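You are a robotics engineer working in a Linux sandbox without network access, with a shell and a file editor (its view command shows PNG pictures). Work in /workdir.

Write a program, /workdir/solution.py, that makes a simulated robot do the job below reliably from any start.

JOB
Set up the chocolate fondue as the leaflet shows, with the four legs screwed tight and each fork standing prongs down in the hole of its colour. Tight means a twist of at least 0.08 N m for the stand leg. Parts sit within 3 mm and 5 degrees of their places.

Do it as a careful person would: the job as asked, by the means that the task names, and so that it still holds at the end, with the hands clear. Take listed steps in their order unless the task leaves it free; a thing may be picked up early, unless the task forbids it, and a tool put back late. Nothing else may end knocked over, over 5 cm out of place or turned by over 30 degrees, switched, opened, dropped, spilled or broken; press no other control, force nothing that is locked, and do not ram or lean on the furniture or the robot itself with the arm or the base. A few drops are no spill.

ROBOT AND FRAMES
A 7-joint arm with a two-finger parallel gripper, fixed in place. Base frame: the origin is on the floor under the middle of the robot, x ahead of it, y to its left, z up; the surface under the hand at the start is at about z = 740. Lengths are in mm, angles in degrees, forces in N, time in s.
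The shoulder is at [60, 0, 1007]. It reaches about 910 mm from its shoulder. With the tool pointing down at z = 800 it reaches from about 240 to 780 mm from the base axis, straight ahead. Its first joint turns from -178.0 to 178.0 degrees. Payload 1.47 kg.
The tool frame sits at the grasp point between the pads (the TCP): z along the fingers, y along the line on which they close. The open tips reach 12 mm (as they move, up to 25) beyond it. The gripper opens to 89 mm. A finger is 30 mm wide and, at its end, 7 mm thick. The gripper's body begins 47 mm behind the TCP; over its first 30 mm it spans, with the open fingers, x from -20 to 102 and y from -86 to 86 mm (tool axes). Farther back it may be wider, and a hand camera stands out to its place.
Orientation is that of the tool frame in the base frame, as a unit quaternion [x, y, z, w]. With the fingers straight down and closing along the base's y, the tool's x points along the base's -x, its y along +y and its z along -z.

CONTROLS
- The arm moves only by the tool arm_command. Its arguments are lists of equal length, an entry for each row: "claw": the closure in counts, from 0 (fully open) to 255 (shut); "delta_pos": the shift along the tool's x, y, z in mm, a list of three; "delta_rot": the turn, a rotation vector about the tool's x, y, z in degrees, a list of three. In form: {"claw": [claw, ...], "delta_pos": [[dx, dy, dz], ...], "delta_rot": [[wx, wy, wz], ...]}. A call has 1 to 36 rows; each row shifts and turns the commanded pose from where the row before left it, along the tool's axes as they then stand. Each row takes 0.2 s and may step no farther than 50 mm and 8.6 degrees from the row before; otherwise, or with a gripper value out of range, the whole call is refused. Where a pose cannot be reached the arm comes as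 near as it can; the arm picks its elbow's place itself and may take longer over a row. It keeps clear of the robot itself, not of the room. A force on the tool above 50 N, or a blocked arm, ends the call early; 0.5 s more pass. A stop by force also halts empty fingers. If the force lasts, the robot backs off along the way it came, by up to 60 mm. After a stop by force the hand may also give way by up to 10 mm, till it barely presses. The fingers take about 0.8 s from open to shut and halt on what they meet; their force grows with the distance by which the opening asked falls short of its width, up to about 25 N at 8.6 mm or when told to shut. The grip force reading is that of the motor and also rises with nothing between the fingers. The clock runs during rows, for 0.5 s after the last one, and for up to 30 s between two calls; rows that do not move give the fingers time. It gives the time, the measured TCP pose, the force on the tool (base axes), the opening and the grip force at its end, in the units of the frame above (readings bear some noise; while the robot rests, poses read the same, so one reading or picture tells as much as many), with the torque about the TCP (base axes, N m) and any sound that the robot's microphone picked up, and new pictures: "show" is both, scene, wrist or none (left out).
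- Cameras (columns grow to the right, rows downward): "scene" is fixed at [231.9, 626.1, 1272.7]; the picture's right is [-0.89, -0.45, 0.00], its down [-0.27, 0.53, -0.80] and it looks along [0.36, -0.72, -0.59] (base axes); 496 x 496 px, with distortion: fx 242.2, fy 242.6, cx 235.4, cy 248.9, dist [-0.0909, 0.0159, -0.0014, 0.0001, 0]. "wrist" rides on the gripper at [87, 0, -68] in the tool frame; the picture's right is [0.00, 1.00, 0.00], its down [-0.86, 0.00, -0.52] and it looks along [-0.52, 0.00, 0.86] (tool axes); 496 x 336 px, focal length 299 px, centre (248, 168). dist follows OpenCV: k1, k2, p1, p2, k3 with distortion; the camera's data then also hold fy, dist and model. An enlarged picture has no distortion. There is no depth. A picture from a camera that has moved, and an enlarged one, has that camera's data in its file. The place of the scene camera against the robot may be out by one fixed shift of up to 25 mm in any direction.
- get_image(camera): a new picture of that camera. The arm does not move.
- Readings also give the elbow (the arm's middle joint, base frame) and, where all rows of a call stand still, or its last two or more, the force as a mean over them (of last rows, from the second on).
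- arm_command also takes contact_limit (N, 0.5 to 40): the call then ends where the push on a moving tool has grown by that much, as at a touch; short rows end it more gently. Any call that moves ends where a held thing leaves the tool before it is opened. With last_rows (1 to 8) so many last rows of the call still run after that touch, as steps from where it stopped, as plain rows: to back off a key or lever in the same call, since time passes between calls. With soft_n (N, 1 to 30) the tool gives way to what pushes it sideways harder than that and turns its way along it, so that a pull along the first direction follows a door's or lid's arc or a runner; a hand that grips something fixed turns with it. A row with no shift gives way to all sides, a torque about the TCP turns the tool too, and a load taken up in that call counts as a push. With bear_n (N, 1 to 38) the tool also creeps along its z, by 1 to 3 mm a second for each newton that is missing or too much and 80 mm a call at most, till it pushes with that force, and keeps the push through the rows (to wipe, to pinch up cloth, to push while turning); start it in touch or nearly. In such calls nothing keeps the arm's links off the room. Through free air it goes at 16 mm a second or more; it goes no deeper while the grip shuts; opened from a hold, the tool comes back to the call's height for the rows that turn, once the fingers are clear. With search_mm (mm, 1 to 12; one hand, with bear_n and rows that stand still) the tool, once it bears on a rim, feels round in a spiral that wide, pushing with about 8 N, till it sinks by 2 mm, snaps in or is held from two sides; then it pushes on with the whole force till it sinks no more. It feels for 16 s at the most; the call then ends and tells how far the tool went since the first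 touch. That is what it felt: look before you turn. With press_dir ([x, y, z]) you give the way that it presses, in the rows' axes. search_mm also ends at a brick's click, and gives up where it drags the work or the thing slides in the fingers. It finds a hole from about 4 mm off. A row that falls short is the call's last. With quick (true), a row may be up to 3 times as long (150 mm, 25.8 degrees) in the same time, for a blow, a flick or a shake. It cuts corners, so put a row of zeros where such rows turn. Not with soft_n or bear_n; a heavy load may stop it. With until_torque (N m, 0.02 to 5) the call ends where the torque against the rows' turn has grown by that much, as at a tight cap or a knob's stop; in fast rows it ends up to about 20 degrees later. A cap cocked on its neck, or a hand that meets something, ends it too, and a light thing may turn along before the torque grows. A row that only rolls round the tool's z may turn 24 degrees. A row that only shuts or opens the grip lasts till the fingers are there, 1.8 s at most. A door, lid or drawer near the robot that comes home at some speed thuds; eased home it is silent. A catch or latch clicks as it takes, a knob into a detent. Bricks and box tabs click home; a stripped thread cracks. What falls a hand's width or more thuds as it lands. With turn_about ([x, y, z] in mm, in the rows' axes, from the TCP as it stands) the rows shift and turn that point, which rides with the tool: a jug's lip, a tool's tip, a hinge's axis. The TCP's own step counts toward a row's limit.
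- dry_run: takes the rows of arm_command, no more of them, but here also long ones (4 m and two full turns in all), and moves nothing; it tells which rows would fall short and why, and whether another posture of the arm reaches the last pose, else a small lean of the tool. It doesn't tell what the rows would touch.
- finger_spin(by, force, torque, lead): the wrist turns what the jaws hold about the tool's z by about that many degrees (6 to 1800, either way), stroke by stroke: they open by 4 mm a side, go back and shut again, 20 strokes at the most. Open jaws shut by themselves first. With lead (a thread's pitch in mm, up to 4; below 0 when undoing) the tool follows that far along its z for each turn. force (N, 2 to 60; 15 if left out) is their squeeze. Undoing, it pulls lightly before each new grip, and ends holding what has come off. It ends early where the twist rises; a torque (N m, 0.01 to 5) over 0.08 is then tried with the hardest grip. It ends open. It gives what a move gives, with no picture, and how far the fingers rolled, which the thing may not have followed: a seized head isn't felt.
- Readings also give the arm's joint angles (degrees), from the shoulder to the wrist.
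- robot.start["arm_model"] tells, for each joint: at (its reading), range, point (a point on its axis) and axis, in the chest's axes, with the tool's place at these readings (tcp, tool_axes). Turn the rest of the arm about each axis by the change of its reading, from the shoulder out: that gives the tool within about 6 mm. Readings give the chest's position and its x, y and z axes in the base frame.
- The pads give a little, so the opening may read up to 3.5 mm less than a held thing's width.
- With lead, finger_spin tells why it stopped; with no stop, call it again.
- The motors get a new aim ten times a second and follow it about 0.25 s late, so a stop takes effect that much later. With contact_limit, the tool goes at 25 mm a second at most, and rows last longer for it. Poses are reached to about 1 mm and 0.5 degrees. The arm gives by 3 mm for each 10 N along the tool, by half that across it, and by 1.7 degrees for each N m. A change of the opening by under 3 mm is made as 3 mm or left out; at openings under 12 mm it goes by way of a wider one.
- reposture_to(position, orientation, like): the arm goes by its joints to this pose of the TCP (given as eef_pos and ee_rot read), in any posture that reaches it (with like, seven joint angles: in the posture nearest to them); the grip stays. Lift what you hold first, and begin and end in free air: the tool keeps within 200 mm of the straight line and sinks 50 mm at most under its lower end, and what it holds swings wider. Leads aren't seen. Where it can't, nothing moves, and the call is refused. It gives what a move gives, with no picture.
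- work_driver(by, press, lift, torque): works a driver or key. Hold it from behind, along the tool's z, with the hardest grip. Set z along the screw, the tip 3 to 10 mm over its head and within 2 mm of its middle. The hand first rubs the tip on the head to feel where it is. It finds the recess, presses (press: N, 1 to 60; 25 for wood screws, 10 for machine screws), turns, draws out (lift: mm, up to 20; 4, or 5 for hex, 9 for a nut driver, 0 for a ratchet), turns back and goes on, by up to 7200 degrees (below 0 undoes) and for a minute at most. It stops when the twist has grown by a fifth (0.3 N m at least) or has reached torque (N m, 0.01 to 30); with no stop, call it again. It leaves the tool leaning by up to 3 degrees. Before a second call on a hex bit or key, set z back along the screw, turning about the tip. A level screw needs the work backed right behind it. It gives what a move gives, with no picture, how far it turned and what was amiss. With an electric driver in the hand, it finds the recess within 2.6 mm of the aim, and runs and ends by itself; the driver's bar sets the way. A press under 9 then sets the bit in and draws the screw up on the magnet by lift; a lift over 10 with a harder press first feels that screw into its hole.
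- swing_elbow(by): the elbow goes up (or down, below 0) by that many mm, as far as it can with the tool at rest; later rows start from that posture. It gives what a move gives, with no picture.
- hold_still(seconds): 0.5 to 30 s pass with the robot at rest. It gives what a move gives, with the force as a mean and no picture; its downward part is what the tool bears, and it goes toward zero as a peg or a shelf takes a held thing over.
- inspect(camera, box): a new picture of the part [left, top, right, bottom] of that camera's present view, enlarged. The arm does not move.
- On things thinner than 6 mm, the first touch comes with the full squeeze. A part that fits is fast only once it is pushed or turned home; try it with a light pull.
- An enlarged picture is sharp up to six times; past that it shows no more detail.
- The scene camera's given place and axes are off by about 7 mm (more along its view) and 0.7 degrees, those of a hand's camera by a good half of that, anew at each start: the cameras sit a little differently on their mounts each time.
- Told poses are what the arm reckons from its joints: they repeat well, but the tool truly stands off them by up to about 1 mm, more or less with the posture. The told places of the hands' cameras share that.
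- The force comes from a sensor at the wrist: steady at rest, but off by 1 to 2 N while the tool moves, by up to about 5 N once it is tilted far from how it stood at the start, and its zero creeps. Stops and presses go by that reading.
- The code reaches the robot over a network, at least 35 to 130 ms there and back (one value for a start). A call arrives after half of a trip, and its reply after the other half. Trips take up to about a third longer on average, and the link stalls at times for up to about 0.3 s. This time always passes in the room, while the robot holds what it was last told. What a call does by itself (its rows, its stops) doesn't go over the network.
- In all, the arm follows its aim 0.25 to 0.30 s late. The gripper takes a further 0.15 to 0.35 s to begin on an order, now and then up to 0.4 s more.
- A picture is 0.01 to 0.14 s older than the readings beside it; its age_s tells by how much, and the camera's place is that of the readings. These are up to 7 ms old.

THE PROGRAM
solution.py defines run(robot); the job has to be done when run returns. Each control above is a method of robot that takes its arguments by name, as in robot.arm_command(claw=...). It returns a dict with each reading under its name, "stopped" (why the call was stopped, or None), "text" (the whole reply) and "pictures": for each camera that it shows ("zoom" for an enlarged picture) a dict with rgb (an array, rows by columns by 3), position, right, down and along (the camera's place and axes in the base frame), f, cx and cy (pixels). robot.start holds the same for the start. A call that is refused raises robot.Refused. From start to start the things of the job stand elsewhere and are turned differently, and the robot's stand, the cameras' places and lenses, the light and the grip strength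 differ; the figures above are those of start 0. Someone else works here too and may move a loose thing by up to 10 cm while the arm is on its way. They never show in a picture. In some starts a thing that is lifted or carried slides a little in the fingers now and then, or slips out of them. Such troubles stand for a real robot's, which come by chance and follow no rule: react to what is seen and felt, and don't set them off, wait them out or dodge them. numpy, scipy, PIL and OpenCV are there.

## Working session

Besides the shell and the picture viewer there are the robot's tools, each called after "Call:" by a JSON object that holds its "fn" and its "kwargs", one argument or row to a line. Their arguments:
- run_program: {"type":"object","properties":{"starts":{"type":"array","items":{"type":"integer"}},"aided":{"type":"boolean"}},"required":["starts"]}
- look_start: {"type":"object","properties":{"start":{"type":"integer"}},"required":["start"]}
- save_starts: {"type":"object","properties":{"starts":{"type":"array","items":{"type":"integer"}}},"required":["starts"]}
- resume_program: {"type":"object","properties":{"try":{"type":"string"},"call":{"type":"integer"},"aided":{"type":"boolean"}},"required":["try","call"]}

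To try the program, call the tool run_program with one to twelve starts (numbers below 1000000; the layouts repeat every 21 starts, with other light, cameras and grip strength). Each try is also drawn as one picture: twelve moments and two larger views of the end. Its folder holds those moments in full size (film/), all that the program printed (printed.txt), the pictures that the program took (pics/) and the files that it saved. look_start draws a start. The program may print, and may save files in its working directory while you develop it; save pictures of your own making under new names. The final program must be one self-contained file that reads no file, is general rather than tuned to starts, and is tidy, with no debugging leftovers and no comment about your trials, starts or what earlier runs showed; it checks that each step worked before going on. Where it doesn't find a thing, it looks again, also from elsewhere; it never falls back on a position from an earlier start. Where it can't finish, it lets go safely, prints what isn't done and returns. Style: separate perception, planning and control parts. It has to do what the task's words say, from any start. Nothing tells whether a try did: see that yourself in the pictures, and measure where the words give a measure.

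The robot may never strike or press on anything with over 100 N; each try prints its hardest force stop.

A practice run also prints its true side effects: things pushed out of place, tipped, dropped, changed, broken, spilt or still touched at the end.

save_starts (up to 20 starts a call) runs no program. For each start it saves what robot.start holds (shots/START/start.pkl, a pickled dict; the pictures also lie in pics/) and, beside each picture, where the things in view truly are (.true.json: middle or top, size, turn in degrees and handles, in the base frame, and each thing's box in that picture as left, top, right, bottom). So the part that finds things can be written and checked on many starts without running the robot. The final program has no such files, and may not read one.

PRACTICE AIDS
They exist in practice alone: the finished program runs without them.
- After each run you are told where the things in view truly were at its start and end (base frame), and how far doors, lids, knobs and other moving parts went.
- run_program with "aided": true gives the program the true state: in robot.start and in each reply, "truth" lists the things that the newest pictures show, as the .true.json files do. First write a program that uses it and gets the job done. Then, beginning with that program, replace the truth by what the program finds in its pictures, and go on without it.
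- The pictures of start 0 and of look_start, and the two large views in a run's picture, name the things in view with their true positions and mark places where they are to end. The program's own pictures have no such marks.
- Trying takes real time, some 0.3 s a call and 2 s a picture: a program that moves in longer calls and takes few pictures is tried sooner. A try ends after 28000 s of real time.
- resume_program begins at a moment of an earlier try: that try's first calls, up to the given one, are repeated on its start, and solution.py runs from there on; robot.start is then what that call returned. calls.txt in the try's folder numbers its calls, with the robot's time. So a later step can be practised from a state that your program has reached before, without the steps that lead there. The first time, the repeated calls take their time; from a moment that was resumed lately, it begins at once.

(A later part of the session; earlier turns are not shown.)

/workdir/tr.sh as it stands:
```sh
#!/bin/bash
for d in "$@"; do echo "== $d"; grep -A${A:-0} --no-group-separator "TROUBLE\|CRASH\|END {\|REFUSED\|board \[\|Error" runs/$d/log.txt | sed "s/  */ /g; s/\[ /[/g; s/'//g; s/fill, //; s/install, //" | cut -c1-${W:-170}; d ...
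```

Call:
{"fn": "run_program", "kwargs": {
  "starts": [108,109,112,113,114,115,116,118,119,120],
  "aided": true
}}

```text
start 108: the program ran to its end; ended at 2429 s after 1314 calls; force stops 0; side effects: none; picture: runs/021_start108/film.png
truly, at the start (base frame, mm): fondue board middle [633.0, 187.0, 782.0], turned -92.0 degrees; tea light holder middle [482.0, 188.0, 748.0], turned -167.0 degrees; tea light middle [375.0, 215.0, 749.0], turned -68.0 degrees; pot ring middle [407.0, -135.0, 747.0], turned 12.0 degrees; fondue pot middle [745.0, -117.0, 771.0], turned -65.0 degrees; fondue pot lid middle [443.0, 49.0, 760.0], turned -165.0 degrees; dipping dish middle [480.0, 310.0, 756.0], turned 143.0 degrees; dipping dish middle [383.0, 368.0, 756.0], turned 179.0 degrees; dipping dish middle [371.0, 485.0, 756.0], turned 168.0 degrees; dipping dish middle [693.0, 539.0, 756.0], turned 107.0 degrees; fondue fork middle [546.0, 499.0, 764.0], turned -79.0 degrees; fondue fork middle [524.0, 611.0, 764.0], turned -79.0 degrees; fondue fork middle [560.0, 425.0, 764.0], turned -79.0 degrees; fondue fork middle [538.0, 537.0, 764.0], turned -79.0 degrees; fondue fork middle [553.0, 462.0, 764.0], turned -79.0 degrees; fondue fork middle [531.0, 574.0, 764.0], turned -79.0 degrees
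truly, at the end (base frame, mm): fondue board middle [632.0, 187.0, 782.0], turned -92.0 degrees; tea light holder middle [632.0, 187.0, 764.0], turned -164.0 degrees; tea light middle [632.0, 188.0, 772.0], turned -83.0 degrees; pot ring middle [632.0, 186.0, 839.0], turned 88.0 degrees; fondue pot middle [600.0, 188.0, 861.0], turned -94.0 degrees; fondue pot lid middle [632.0, 187.0, 906.0], turned -152.0 degrees; dipping dish middle [646.0, 60.0, 772.0], turned 110.0 degrees; dipping dish middle [653.0, 312.0, 772.0], turned 163.0 degrees; dipping dish middle [583.0, 315.0, 772.0], turned 132.0 degrees; dipping dish middle [575.0, 61.0, 772.0], turned 76.0 degrees; fondue fork middle [713.0, 335.0, 849.0], turned -110.0 degrees; fondue fork middle [711.0, 301.0, 849.0], turned -126.0 degrees; fondue fork middle [710.0, 267.0, 849.0], turned -123.0 degrees; fondue fork middle [796.0, 226.0, 757.0], turned 83.0 degrees; fondue fork middle [701.0, 66.0, 849.0], turned -3.0 degrees; fondue fork middle [702.0, 36.0, 849.0], turned -21.0 degrees
Not done: the inner right fork (no fork was found)

start 109: the program ran to its end; ended at 2706 s after 1408 calls; force stops 0; side effects: none; picture: runs/021_start109/film.png
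truly, at the start (base frame, mm): fondue board middle [498.0, 400.0, 782.0], turned -45.0 degrees; tea light holder middle [336.0, 182.0, 748.0], turned -144.0 degrees; tea light middle [306.0, 361.0, 749.0], turned -124.0 degrees; pot ring middle [593.0, 118.0, 747.0], turned -55.0 degrees; fondue pot middle [805.0, 249.0, 771.0], turned 78.0 degrees; fondue pot lid middle [467.0, 191.0, 760.0], turned -135.0 degrees; dipping dish middle [205.0, 384.0, 756.0], turned 120.0 degrees; dipping dish middle [365.0, 301.0, 756.0], turned 148.0 degrees; dipping dish middle [189.0, 482.0, 756.0], turned -51.0 degrees; dipping dish middle [75.0, 481.0, 756.0], turned 144.0 degrees; fondue fork middle [287.0, 627.0, 764.0], turned -49.0 degrees; fondue fork middle [212.0, 713.0, 764.0], turned -49.0 degrees; fondue fork middle [337.0, 569.0, 764.0], turned -49.0 degrees; fondue fork middle [262.0, 655.0, 764.0], turned -49.0 degrees; fondue fork middle [312.0, 598.0, 764.0], turned -49.0 degrees; fondue fork middle [237.0, 684.0, 764.0], turned -49.0 degrees
truly, at the end (base frame, mm): fondue board middle [498.0, 398.0, 782.0], turned -45.0 degrees; pot ring middle [498.0, 398.0, 839.0], turned -45.0 degrees; fondue pot middle [476.0, 374.0, 861.0], turned -46.0 degrees; fondue pot lid middle [500.0, 398.0, 906.0], turned -120.0 degrees; dipping dish middle [420.0, 500.0, 772.0], turned 105.0 degrees; dipping dish middle [600.0, 321.0, 772.0], turned 133.0 degrees; dipping dish middle [551.0, 272.0, 772.0], turned -92.0 degrees; dipping dish middle [371.0, 448.0, 772.0], turned 113.0 degrees; fondue fork middle [438.0, 557.0, 849.0], turned -98.0 degrees; fondue fork middle [463.0, 532.0, 849.0], turned -99.0 degrees; fondue fork middle [486.0, 508.0, 849.0], turned -81.0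 degrees; fondue fork middle [609.0, 387.0, 849.0], turned 10.0 degrees; fondue fork middle [633.0, 369.0, 849.0], turned 4.0 degrees; fondue fork middle [658.0, 343.0, 849.0], turned 10.0 degrees

start 112: the program ran to its end; ended at 2553 s after 1200 calls; force stops 0; side effects: none; picture: runs/021_start112/film.png
truly, at the start (base frame, mm): fondue board middle [648.0, 91.0, 782.0], turned -90.0 degrees; tea light holder middle [417.0, 129.0, 748.0], turned -67.0 degrees; tea light middle [510.0, 125.0, 749.0], turned -56.0 degrees; pot ring middle [477.0, -199.0, 747.0], turned 180.0 degrees; fondue pot middle [689.0, -206.0, 771.0], turned 156.0 degrees; fondue pot lid middle [441.0, -1.0, 760.0], turned 148.0 degrees; dipping dish middle [419.0, 420.0, 756.0], turned 19.0 degrees; dipping dish middle [509.0, 227.0, 756.0], turned -79.0 degrees; dipping dish middle [400.0, 225.0, 756.0], turned -109.0 degrees; dipping dish middle [497.0, 505.0, 756.0], turned 95.0 degrees; fondue fork middle [634.0, 400.0, 764.0], turned -90.0 degrees; fondue fork middle [633.0, 514.0, 764.0], turned -90.0 degrees; fondue fork middle [634.0, 324.0, 764.0], turned -90.0 degrees; fondue fork middle [633.0, 438.0, 764.0], turned -90.0 degrees; fondue fork middle [634.0, 362.0, 764.0], turned -90.0 degrees; fondue fork middle [633.0, 476.0, 764.0], turned -90.0 degrees
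truly, at the end (base frame, mm): fondue board middle [648.0, 90.0, 782.0], turned -89.0 degrees; tea light holder middle [649.0, 90.0, 764.0], turned -81.0 degrees; tea light middle [649.0, 90.0, 772.0], turned -85.0 degrees; pot ring middle [477.0, -199.0, 747.0], turned 180.0 degrees; fondue pot middle [689.0, -206.0, 771.0], turned 156.0 degrees; fondue pot lid middle [441.0, -1.0, 760.0], turned 148.0 degrees; dipping dish middle [595.0, 216.0, 772.0], turned -10.0 degrees; dipping dish middle [667.0, -35.0, 772.0], turned -109.0 degrees; dipping dish middle [664.0, 217.0, 772.0], turned -123.0 degrees; dipping dish middle [597.0, -37.0, 772.0], turned 21.0 degrees; fondue fork middle [721.0, 242.0, 849.0], turned -124.0 degrees; fondue fork middle [721.0, 205.0, 849.0], turned -152.0 degrees; fondue fork middle [724.0, 173.0, 849.0], turned -126.0 degrees; fondue fork middle [724.0, 9.0, 849.0], turned -34.0 degrees; fondue fork middle [721.0, -30.0, 849.0], turned -35.0 degrees; fondue fork middle [724.0, -58.0, 849.0], turned -25.0 degrees
Not done: the ring (the ring's sockets don't show)
Not done: the pot (not begun)
Not done: the lid (not begun)

start 113: the program ran to its end; ended at 2440 s after 1299 calls; force stops 0; side effects: none; picture: runs/021_start113/film.png
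truly, at the start (base frame, mm): fondue board middle [461.0, 453.0, 782.0], turned -47.0 degrees; tea light holder middle [370.0, 317.0, 748.0], turned 164.0 degrees; tea light middle [299.0, 356.0, 749.0], turned 26.0 degrees; pot ring middle [546.0, 139.0, 747.0], turned -37.0 degrees; fondue pot middle [674.0, 274.0, 771.0], turned 44.0 degrees; fondue pot lid middle [431.0, 226.0, 760.0], turned -135.0 degrees; dipping dish middle [251.0, 452.0, 756.0], turned -35.0 degrees; dipping dish middle [104.0, 610.0, 756.0], turned 115.0 degrees; dipping dish middle [162.0, 521.0, 756.0], turned -89.0 degrees; dipping dish middle [-4.0, 545.0, 756.0], turned -96.0 degrees; fondue fork middle [252.0, 666.0, 764.0], turned -46.0 degrees; fondue fork middle [174.0, 748.0, 764.0], turned -46.0 degrees; fondue fork middle [305.0, 611.0, 764.0], turned -46.0 degrees; fondue fork middle [226.0, 693.0, 764.0], turned -46.0 degrees; fondue fork middle [279.0, 638.0, 764.0], turned -46.0 degrees; fondue fork middle [200.0, 721.0, 764.0], turned -46.0 degrees
truly, at the end (base frame, mm): fondue board middle [461.0, 453.0, 782.0], turned -47.0 degrees; pot ring middle [461.0, 452.0, 839.0], turned -47.0 degrees; fondue pot middle [437.0, 430.0, 861.0], turned -47.0 degrees; fondue pot lid middle [460.0, 453.0, 906.0], turned -119.0 degrees; dipping dish middle [388.0, 558.0, 772.0], turned -39.0 degrees; dipping dish middle [508.0, 325.0, 772.0], turned 69.0 degrees; dipping dish middle [559.0, 372.0, 772.0], turned -136.0 degrees; dipping dish middle [336.0, 510.0, 772.0], turned -128.0 degrees; fondue fork middle [415.0, 613.0, 849.0], turned -99.0 degrees; fondue fork middle [431.0, 589.0, 849.0], turned -97.0 degrees; fondue fork middle [454.0, 563.0, 849.0], turned -79.0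 degrees; fondue fork middle [569.0, 443.0, 849.0], turned 42.0 degrees; fondue fork middle [596.0, 412.0, 849.0], turned 24.0 degrees; fondue fork middle [616.0, 394.0, 849.0], turned 6.0 degrees; stand leg middle [463.0, 509.0, 802.0], turned 63.0 degrees

start 114: the program ran to its end; ended at 2508 s after 1304 calls; force stops 0; side effects: none; picture: runs/021_start114/film.png
truly, at the start (base frame, mm): fondue board middle [467.0, 448.0, 782.0], turned -42.0 degrees; tea light holder middle [352.0, 310.0, 748.0], turned -124.0 degrees; tea light middle [344.0, 190.0, 749.0], turned -39.0 degrees; pot ring middle [515.0, 77.0, 747.0], turned 112.0 degrees; fondue pot middle [757.0, 313.0, 771.0], turned 23.0 degrees; fondue pot lid middle [437.0, 236.0, 760.0], turned -139.0 degrees; dipping dish middle [288.0, 375.0, 756.0], turned -152.0 degrees; dipping dish middle [212.0, 437.0, 756.0], turned -66.0 degrees; dipping dish middle [12.0, 539.0, 756.0], turned -146.0 degrees; dipping dish middle [87.0, 493.0, 756.0], turned 8.0 degrees; fondue fork middle [232.0, 648.0, 764.0], turned -42.0 degrees; fondue fork middle [148.0, 725.0, 764.0], turned -42.0 degrees; fondue fork middle [288.0, 597.0, 764.0], turned -42.0 degrees; fondue fork middle [204.0, 674.0, 764.0], turned -42.0 degrees; fondue fork middle [260.0, 623.0, 764.0], turned -42.0 degrees; fondue fork middle [176.0, 700.0, 764.0], turned -42.0 degrees
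truly, at the end (base frame, mm): fondue board middle [503.0, 504.0, 782.0], turned -12.0 degrees; tea light holder middle [503.0, 505.0, 764.0], turned -93.0 degrees; tea light middle [503.0, 505.0, 772.0], turned 7.0 degrees; pot ring middle [515.0, 77.0, 747.0], turned 112.0 degrees; fondue pot middle [757.0, 313.0, 771.0], turned 23.0 degrees; fondue pot lid middle [437.0, 236.0, 760.0], turned -139.0 degrees; dipping dish middle [383.0, 549.0, 772.0], turned -120.0 degrees; dipping dish middle [630.0, 495.0, 772.0], turned -65.0 degrees; dipping dish middle [615.0, 426.0, 772.0], turned -175.0 degrees; dipping dish middle [368.0, 480.0, 772.0], turned 11.0 degrees; fondue fork middle [372.0, 611.0, 849.0], turned -29.0 degrees; fondue fork middle [405.0, 604.0, 849.0], turned -40.0 degrees; fondue fork middle [438.0, 597.0, 849.0], turned -2.0 degrees; fondue fork middle [599.0, 561.0, 849.0], turned 95.0 degrees; fondue fork middle [637.0, 548.0, 849.0], turned 13.0 degrees; fondue fork middle [669.0, 546.0, 849.0], turned 13.0 degrees
Not done: the back left leg (the back left leg does not go in)
Not done: the ring (not begun)
Not done: the pot (not begun)
Not done: the lid (not begun)

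start 115: the program ran to its end; ended at 2128 s after 1137 calls; force stops 0; side effects: none; picture: runs/021_start115/film.png
truly, at the start (base frame, mm): fondue board middle [498.0, 400.0, 782.0], turned -45.0 degrees; tea light holder middle [359.0, 337.0, 748.0], turned -120.0 degrees; tea light middle [426.0, 283.0, 749.0], turned -50.0 degrees; pot ring middle [546.0, 28.0, 747.0], turned 142.0 degrees; fondue pot middle [781.0, 228.0, 771.0], turned 18.0 degrees; fondue pot lid middle [400.0, 139.0, 760.0], turned 178.0 degrees; dipping dish middle [272.0, 275.0, 756.0], turned 180.0 degrees; dipping dish middle [247.0, 427.0, 756.0], turned 7.0 degrees; dipping dish middle [117.0, 466.0, 756.0], turned 163.0 degrees; dipping dish middle [40.0, 559.0, 756.0], turned 167.0 degrees; fondue fork middle [258.0, 622.0, 764.0], turned -35.0 degrees; fondue fork middle [165.0, 688.0, 764.0], turned -35.0 degrees; fondue fork middle [320.0, 579.0, 764.0], turned -35.0 degrees; fondue fork middle [227.0, 644.0, 764.0], turned -35.0 degrees; fondue fork middle [289.0, 600.0, 764.0], turned -35.0 degrees; fondue fork middle [196.0, 666.0, 764.0], turned -35.0 degrees
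truly, at the end (base frame, mm): fondue board middle [497.0, 398.0, 782.0], turned -45.0 degrees; pot ring middle [497.0, 398.0, 839.0], turned 135.0 degrees; fondue pot middle [476.0, 375.0, 861.0], turned -43.0 degrees; fondue pot lid middle [499.0, 399.0, 906.0], turned -168.0 degrees; dipping dish middle [421.0, 500.0, 772.0], turned 166.0 degrees; dipping dish middle [599.0, 321.0, 772.0], turned -25.0 degrees; dipping dish middle [372.0, 450.0, 772.0], turned 133.0 degrees; dipping dish middle [549.0, 272.0, 772.0], turned 107.0 degrees; fondue fork middle [445.0, 557.0, 849.0], turned -93.0 degrees; fondue fork middle [462.0, 534.0, 849.0], turned -99.0 degrees; fondue fork middle [490.0, 509.0, 849.0], turned -93.0 degrees; fondue fork middle [608.0, 394.0, 849.0], turned 12.0 degrees; fondue fork middle [631.0, 369.0, 849.0], turned 26.0 degrees; fondue fork middle [657.0, 339.0, 849.0], turned 12.0 degrees; stand leg middle [440.0, 398.0, 802.0], turned 11.0 degrees; stand leg middle [497.0, 342.0, 802.0], turned -44.0 degrees

start 116: the program ran to its end; ended at 2067 s after 1091 calls; force stops 0; side effects: none; picture: runs/021_start116/film.png
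truly, at the start (base frame, mm): fondue board middle [522.0, -388.0, 782.0], turned -138.0 degrees; tea light holder middle [371.0, -203.0, 748.0], turned 67.0 degrees; tea light middle [437.0, -259.0, 749.0], turned -129.0 degrees; pot ring middle [226.0, -509.0, 747.0], turned -46.0 degrees; fondue pot middle [340.0, -621.0, 771.0], turned -62.0 degrees; fondue pot lid middle [274.0, -279.0, 760.0], turned 139.0 degrees; dipping dish middle [437.0, -135.0, 756.0], turned 61.0 degrees; dipping dish middle [546.0, -116.0, 756.0], turned -94.0 degrees; dipping dish middle [641.0, -62.0, 756.0], turned -60.0 degrees; dipping dish middle [582.0, 9.0, 756.0], turned 117.0 degrees; fondue fork middle [739.0, -165.0, 764.0], turned -138.0 degrees; fondue fork middle [824.0, -89.0, 764.0], turned -138.0 degrees; fondue fork middle [683.0, -216.0, 764.0], turned -138.0 degrees; fondue fork middle [767.0, -140.0, 764.0], turned -138.0 degrees; fondue fork middle [711.0, -191.0, 764.0], turned -138.0 degrees; fondue fork middle [795.0, -114.0, 764.0], turned -138.0 degrees
truly, at the end (base frame, mm): fondue board middle [521.0, -387.0, 782.0], turned -138.0 degrees; pot ring middle [521.0, -387.0, 839.0], turned -48.0 degrees; fondue pot middle [498.0, -364.0, 861.0], turned -137.0 degrees; fondue pot lid middle [521.0, -387.0, 906.0], turned 152.0 degrees; dipping dish middle [626.0, -315.0, 772.0], turned 46.0 degrees; dipping dish middle [439.0, -485.0, 772.0], turned -128.0 degrees; dipping dish middle [392.0, -433.0, 772.0], turned -109.0 degrees; dipping dish middle [579.0, -263.0, 772.0], turned 84.0 degrees; fondue fork middle [683.0, -338.0, 849.0], turned -170.0 degrees; fondue fork middle [658.0, -361.0, 849.0], turned 170.0 degrees; fondue fork middle [629.0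, -384.0, 849.0], turned 176.0 degrees; fondue fork middle [512.0, -497.0, 849.0], turned -81.0 degrees; fondue fork middle [484.0, -522.0, 849.0], turned -65.0 degrees; fondue fork middle [461.0, -543.0, 849.0], turned -81.0 degrees; stand leg middle [465.0, -384.0, 802.0], turned -104.0 degrees; stand leg middle [518.0, -444.0, 802.0], turned 42.0 degrees

start 118: the program ran to its end; ended at 2132 s after 1062 calls; force stops 0; side effects: none; picture: runs/021_start118/film.png
truly, at the start (base frame, mm): fondue board middle [653.0, -2.0, 782.0], turned -91.0 degrees; tea light holder middle [496.0, 18.0, 748.0], turned -155.0 degrees; tea light middle [453.0, 246.0, 749.0], turned 8.0 degrees; pot ring middle [511.0, -290.0, 747.0], turned -85.0 degrees; fondue pot middle [665.0, -318.0, 771.0], turned 0.0 degrees; fondue pot lid middle [466.0, -147.0, 760.0], turned -178.0 degrees; dipping dish middle [387.0, 148.0, 756.0], turned -36.0 degrees; dipping dish middle [378.0, 273.0, 756.0], turned -32.0 degrees; dipping dish middle [503.0, 94.0, 756.0], turned 2.0 degrees; dipping dish middle [438.0, 374.0, 756.0], turned 57.0 degrees; fondue fork middle [645.0, 297.0, 764.0], turned -91.0 degrees; fondue fork middle [647.0, 411.0, 764.0], turned -91.0 degrees; fondue fork middle [644.0, 221.0, 764.0], turned -91.0 degrees; fondue fork middle [646.0, 335.0, 764.0], turned -91.0 degrees; fondue fork middle [644.0, 259.0, 764.0], turned -91.0 degrees; fondue fork middle [646.0, 373.0, 764.0], turned -91.0 degrees
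truly, at the end (base frame, mm): fondue board middle [653.0, -2.0, 782.0], turned -90.0 degrees; tea light holder middle [653.0, -2.0, 764.0], turned 176.0 degrees; pot ring middle [653.0, -2.0, 839.0], turned -90.0 degrees; fondue pot middle [621.0, -2.0, 861.0], turned -91.0 degrees; fondue pot lid middle [654.0, -3.0, 906.0], turned -164.0 degrees; dipping dish middle [672.0, 124.0, 772.0], turned -37.0 degrees; dipping dish middle [669.0, -128.0, 772.0], turned -78.0 degrees; dipping dish middle [601.0, 125.0, 772.0], turned -13.0 degrees; dipping dish middle [599.0, -128.0, 772.0], turned -3.0 degrees; fondue fork middle [727.0, 150.0, 849.0], turned -122.0 degrees; fondue fork middle [729.0, 113.0, 849.0], turned -141.0 degrees; fondue fork middle [724.0, 83.0, 849.0], turned -125.0 degrees; fondue fork middle [724.0, -90.0, 849.0], turned -18.0 degrees; fondue fork middle [726.0, -118.0, 849.0], turned -21.0 degrees; fondue fork middle [723.0, -157.0, 849.0], turned -34.0 degrees; stand leg middle [693.0, 38.0, 802.0], turned 89.0 degrees

start 119: the program ran to its end; ended at 2277 s after 1171 calls; force stops 0; side effects: none; picture: runs/021_start119/film.png
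truly, at the start (base frame, mm): fondue board middle [428.0, 470.0, 782.0], turned -45.0 degrees; tea light holder middle [215.0, 363.0, 748.0], turned 124.0 degrees; tea light middle [306.0, 336.0, 749.0], turned -25.0 degrees; pot ring middle [526.0, 181.0, 747.0], turned -55.0 degrees; fondue pot middle [647.0, 293.0, 771.0], turned 45.0 degrees; fondue pot lid middle [369.0, 249.0, 760.0], turned -133.0 degrees; dipping dish middle [240.0, 280.0, 756.0], turned -145.0 degrees; dipping dish middle [153.0, 521.0, 756.0], turned 45.0 degrees; dipping dish middle [180.0, 441.0, 756.0], turned 144.0 degrees; dipping dish middle [27.0, 514.0, 756.0], turned -120.0 degrees; fondue fork middle [207.0, 659.0, 764.0], turned -44.0 degrees; fondue fork middle [125.0, 738.0, 764.0], turned -44.0 degrees; fondue fork middle [262.0, 606.0, 764.0], turned -44.0 degrees; fondue fork middle [180.0, 685.0, 764.0], turned -44.0 degrees; fondue fork middle [235.0, 632.0, 764.0], turned -44.0 degrees; fondue fork middle [153.0, 711.0, 764.0], turned -44.0 degrees
truly, at the end (base frame, mm): fondue board middle [427.0, 468.0, 782.0], turned -45.0 degrees; pot ring middle [427.0, 468.0, 839.0], turned -45.0 degrees; fondue pot middle [405.0, 445.0, 861.0], turned -44.0 degrees; fondue pot lid middle [429.0, 469.0, 906.0], turned -118.0 degrees; dipping dish middle [350.0, 570.0, 772.0], turned -145.0 degrees; dipping dish middle [479.0, 342.0, 772.0], turned 15.0 degrees; dipping dish middle [528.0, 392.0, 772.0], turned 114.0 degrees; dipping dish middle [300.0, 521.0, 772.0], turned -149.0 degrees; fondue fork middle [374.0, 628.0, 849.0], turned -78.0 degrees; fondue fork middle [398.0, 603.0, 849.0], turned -85.0 degrees; fondue fork middle [417.0, 579.0, 849.0], turned -95.0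 degrees; fondue fork middle [539.0, 458.0, 849.0], turned 25.0 degrees; fondue fork middle [559.0, 438.0, 849.0], turned 43.0 degrees; fondue fork middle [584.0, 416.0, 849.0], turned 22.0 degrees; stand leg middle [427.0, 525.0, 802.0], turned 59.0 degrees; stand leg middle [370.0, 468.0, 802.0], turned 120.0 degrees

start 120: the program ran to its end; ended at 2253 s after 1149 calls; force stops 0; side effects: none; picture: runs/021_start120/film.png
truly, at the start (base frame, mm): fondue board middle [634.0, 91.0, 782.0], turned -92.0 degrees; tea light holder middle [485.0, 200.0, 748.0], turned 70.0 degrees; tea light middle [401.0, 211.0, 749.0], turned -173.0 degrees; pot ring middle [416.0, -213.0, 747.0], turned 80.0 degrees; fondue pot middle [594.0, -199.0, 771.0], turned 2.0 degrees; fondue pot lid middle [443.0, 61.0, 760.0], turned 156.0 degrees; dipping dish middle [388.0, 319.0, 756.0], turned 23.0 degrees; dipping dish middle [507.0, 419.0, 756.0], turned 92.0 degrees; dipping dish middle [412.0, 445.0, 756.0], turned 171.0 degrees; dipping dish middle [500.0, 319.0, 756.0], turned 159.0 degrees; fondue fork middle [639.0, 380.0, 764.0], turned -90.0 degrees; fondue fork middle [639.0, 304.0, 764.0], turned -90.0 degrees; fondue fork middle [640.0, 418.0, 764.0], turned -90.0 degrees; fondue fork middle [639.0, 342.0, 764.0], turned -90.0 degrees; fondue fork middle [640.0, 456.0, 764.0], turned -90.0 degrees; stand leg middle [703.0, -321.0, 749.0], turned 1.0 degrees
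truly, at the end (base frame, mm): fondue board middle [630.0, 88.0, 782.0], turned -93.0 degrees; tea light holder middle [630.0, 88.0, 764.0], turned 61.0 degrees; tea light middle [629.0, 88.0, 772.0], turned 158.0 degrees; pot ring middle [631.0, 88.0, 839.0], turned 88.0 degrees; fondue pot middle [599.0, 90.0, 861.0], turned -94.0 degrees; fondue pot lid middle [632.0, 88.0, 906.0], turned 153.0 degrees; dipping dish middle [654.0, 213.0, 772.0], turned 4.0 degrees; dipping dish middle [573.0, -36.0, 772.0], turned 60.0 degrees; dipping dish middle [584.0, 216.0, 772.0], turned 138.0 degrees; dipping dish middle [642.0, -39.0, 772.0], turned 128.0 degrees; fondue fork middle [709.0, 239.0, 849.0], turned -109.0 degrees; fondue fork middle [710.0, 201.0, 849.0], turned -143.0 degrees; fondue fork middle [707.0, 169.0, 849.0], turned -126.0 degrees; fondue fork middle [701.0, 4.0, 849.0], turned -18.0 degrees; fondue fork middle [697.0, -36.0, 849.0], turned -5.0 degrees; fondue fork middle [699.0, -68.0, 849.0], turned -22.0 degrees
```

```bash
cd /workdir
W=150 ./tr.sh 021_start{108,109,112,113,114,115,116,118,119,120} | grep -v "board \[.*\[\]$\|END {} 0"
```

```text
== 021_start108
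 489 1149.6 TROUBLE the arm was stopped: stopped in row 11: the held thing left the tool; the commanded pose is now the measured one | [seat, insert, 
 588 1305.7 TROUBLE the arm was stopped: stopped in row 9: the held thing left the tool; the commanded pose is now the measured one | [seat, insert, b
 635 1383.1 TROUBLE the arm was stopped: stopped in row 5: the held thing left the tool; the commanded pose is now the measured one | [seat, insert, b
 791 1628.7 TROUBLE the lid does not sit right | [seat] [594.8 175.4 1007.6] w88.5
 938 1820.2 TROUBLE the arm was stopped: stopped in row 5: the held thing left the tool; the commanded pose is now the measured one | [seat, insert, b
1107 2075.5 TROUBLE the fork is not in the grip | [seat, insert, check_grip] [697.7 76.6 942.8] w0.0
1122 2102.1 TROUBLE no fork was found | [choose] [677.1 101.6 1024.4] w88.8
1124 2102.1 TROUBLE no fork was found | [choose] [677.1 101.6 1024.4] w88.8
1126 2102.1 TROUBLE no fork was found | [choose] [677.1 101.6 1024.4] w88.8
1304 2425.3 TROUBLE no fork was found | [choose] [595. 174.4 1007. ] w88.5
1307 2426.3 TROUBLE no fork was found | [choose] [595. 174.4 1007. ] w88.5
1309 2426.3 TROUBLE no fork was found | [choose] [595. 174.4 1007. ] w88.5
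1311 2426.3 TROUBLE no fork was found | [choose] [595. 174.4 1007. ] w88.5
1313 2426.3 END {inner right fork: no fork was found} 1 cpu 180
== 021_start109
 346 873.2 TROUBLE the arm was stopped: stopped in row 10: the held thing left the tool; the commanded pose is now the measured one | [put_down, put_d
 571 1337.1 TROUBLE the tea light is not in the grip | [take, check_grip] [307.9 359.8 775.8] w0.0
 640 1468.5 TROUBLE the rings sockets dont show | [find_sockets] [496.5 55.3 874.1] w88.8
 664 1519.1 TROUBLE the rings sockets dont show | [find_sockets] [496.8 55.7 874.7] w88.8
 688 1569.8 TROUBLE the rings sockets dont show | [find_sockets] [497.3 55.2 874.3] w88.8
 712 1620.6 TROUBLE the rings sockets dont show | [find_sockets] [497.4 55.1 874.7] w88.8
1065 2172.1 TROUBLE the arm was stopped: stopped in row 8: the held thing left the tool; the commanded pose is now the measured one | [seat, insert, b
1262 2512.9 TROUBLE the pot does not sit right | [seat] [469.4 370.1 1007.8] w88.8
1319 2587.1 TROUBLE the pot does not sit right | [seat] [470.1 369.9 1006.6] w88.3
== 021_start112
 538 1301.8 TROUBLE the rings sockets dont show | [find_sockets] [353. -231.8 859.7] w88.8
 561 1350.3 TROUBLE the rings sockets dont show | [find_sockets] [353.4 -232.1 859.2] w88.8
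 582 1392.7 TROUBLE the rings sockets dont show | [find_sockets] [353.8 -232.6 860.6] w88.8
 603 1434.8 TROUBLE the rings sockets dont show | [find_sockets] [353.3 -232.6 860.4] w88.8
 967 2104.0 TROUBLE the outer right fork does not go in | [seat, insert] [705.7 -86.2 957.4] w11.5
1132 2414.8 TROUBLE the rings sockets dont show | [find_sockets] [425. -82.1 859.7] w88.4
1153 2458.4 TROUBLE the rings sockets dont show | [find_sockets] [424.8 -82.5 860.1] w88.4
1174 2501.4 TROUBLE the rings sockets dont show | [find_sockets] [425. -82.6 859.5] w88.4
1197 2549.0 TROUBLE the rings sockets dont show | [find_sockets] [424.5 -82.6 860.1] w88.4
1199 2549.0 END {ring: "the rings sockets dont show"} 3 cpu 163
== 021_start113
 334 870.6 REFUSED reposture_to it found no way there; nothing moved
 624 1398.5 TROUBLE the lid does not sit right | [seat] [433.1 424.1 1007.5] w88.8
 665 1453.3 TROUBLE the lid does not sit right | [seat] [433.4 423.4 1007.2] w88.8
 706 1511.2 TROUBLE the lid does not sit right | [seat] [432.8 424.4 1007.6] w88.8
 753 1572.5 TROUBLE the lid does not sit right | [seat] [432.7 423.5 1008.2] w88.8
 921 1804.9 TROUBLE the front right dish does not sit right | [seat] [431. 423.1 1007.5] w88.4
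 970 1875.8 TROUBLE the front right dish does not go in | [seat, insert] [508.1 329.6 810.8] w54.0
== 021_start114
 81 154.1 TROUBLE the fingers met something on their way to the leg | [take] [571. 190.4 786.5] w28.1
 104 188.7 TROUBLE the leg was moved | [review] [552.9 157.1 1007.5] w88.9
 155 269.5 TROUBLE the arm was stopped: stopped in row 18: the held thing left the tool; the commanded pose is now the measured one | [seat, insert, b
 192 329.0 TROUBLE the arm was stopped: stopped in row 10: the held thing left the tool; the commanded pose is now the measured one | [put_down, put_d
 250 420.6 TROUBLE the leg is not where it was | [put_down] [129.6 427.1 1037.7] w88.9
 843 1579.6 TROUBLE the arm was stopped: stopped in row 5: the held thing left the tool; the commanded pose is now the measured one | [seat, insert, b
1097 2009.4 TROUBLE the arm was stopped: stopped in row 11: the held thing left the tool; the commanded pose is now the measured one | [seat, insert, 
1183 2307.2 TROUBLE the leg does not screw down | [seat, screw_down] [448.7 494.4 865.2] w0.0
1231 2395.3 TROUBLE the leg is not in the grip | [seat, insert, check_grip] [458.2 513.8 878.2] w0.0
1287 2475.9 TROUBLE the back left leg does not go in | [seat, insert] [460.7 500.1 858.7] w16.0
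1303 2505.8 END {back left leg: the back left leg does not go in} 4 cpu 217
== 021_start115
 444 1090.8 TROUBLE the tea light holder does not sit right | [seat] [467.9 372.2 1008.2] w88.8
 799 1587.7 TROUBLE the arm was stopped: stopped in row 11: the held thing left the tool; the commanded pose is now the measured one | [seat, insert, 
== 021_start116
 517 1191.3 TROUBLE the ring is not in the grip | [take, check_grip] [180.9 -537.2 768.4] w0.0
 654 1393.2 TROUBLE the lid does not sit right | [seat] [493. -361.9 1007.6] w88.8
== 021_start118
== 021_start119
 80 165.9 REFUSED reposture_to it found no way there; nothing moved
 566 1327.9 TROUBLE the rings sockets dont show | [find_sockets] [396.4 177.5 859.8] w88.8
 710 1563.3 TROUBLE the lid does not sit right | [seat] [402.2 437. 1007.2] w88.8
== 021_start120
 398 934.8 TROUBLE the arm was stopped: stopped in row 5: the held thing left the tool; the commanded pose is now the measured one | [put_down, put_do
```

```bash
cd /workdir && ls && wc -l src/*.py
```

```text
build.py
cal.pkl
cal0.py
cal007.npy
cal7.pkl
dev.py
dimfit.py
e1.py
e2.py
e3.py
e4.py
e5.py
e6.py
e7.py
e8.py
ed.py
f0.bak
found0.pkl
found1.pkl
found10.pkl
gv.py
kin.py
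kin0.py
ksim.py
lay.py
lg.sh
lib0.py
meas.py
mont.py
mos.py
off.py
par.sh
pics
runs
sheet.py
shots
sol.py
solution.py
src
start0
sv.py
t1.py
t10.py
t11.py
t12.py
t13.py
t14.py
t15.py
t16.py
t17.py
t18.py
t19.py
t2.py
t20.py
t21.py
t22.py
t23.py
t24.py
t25.py
t26.py
t27.py
t28.py
t29.py
t3.py
t30.py
t31.py
t32.py
t33.py
t34.py
t35.py
t36.py
t4.py
t5.py
t6.py
t7.py
t8.py
t9.py
tr.sh
v
   138 src/00_base.py
    57 src/10_dims.py
   298 src/20_vision.py
   327 src/22_parts.py
   283 src/25_board.py
   101 src/30_kin.py
   171 src/35_plan.py
   245 src/37_grasp.py
   121 src/38_seats.py
   128 src/40_arm.py
   197 src/45_eyes.py
   159 src/50_hands.py
   132 src/60_job.py
  2357 total
```

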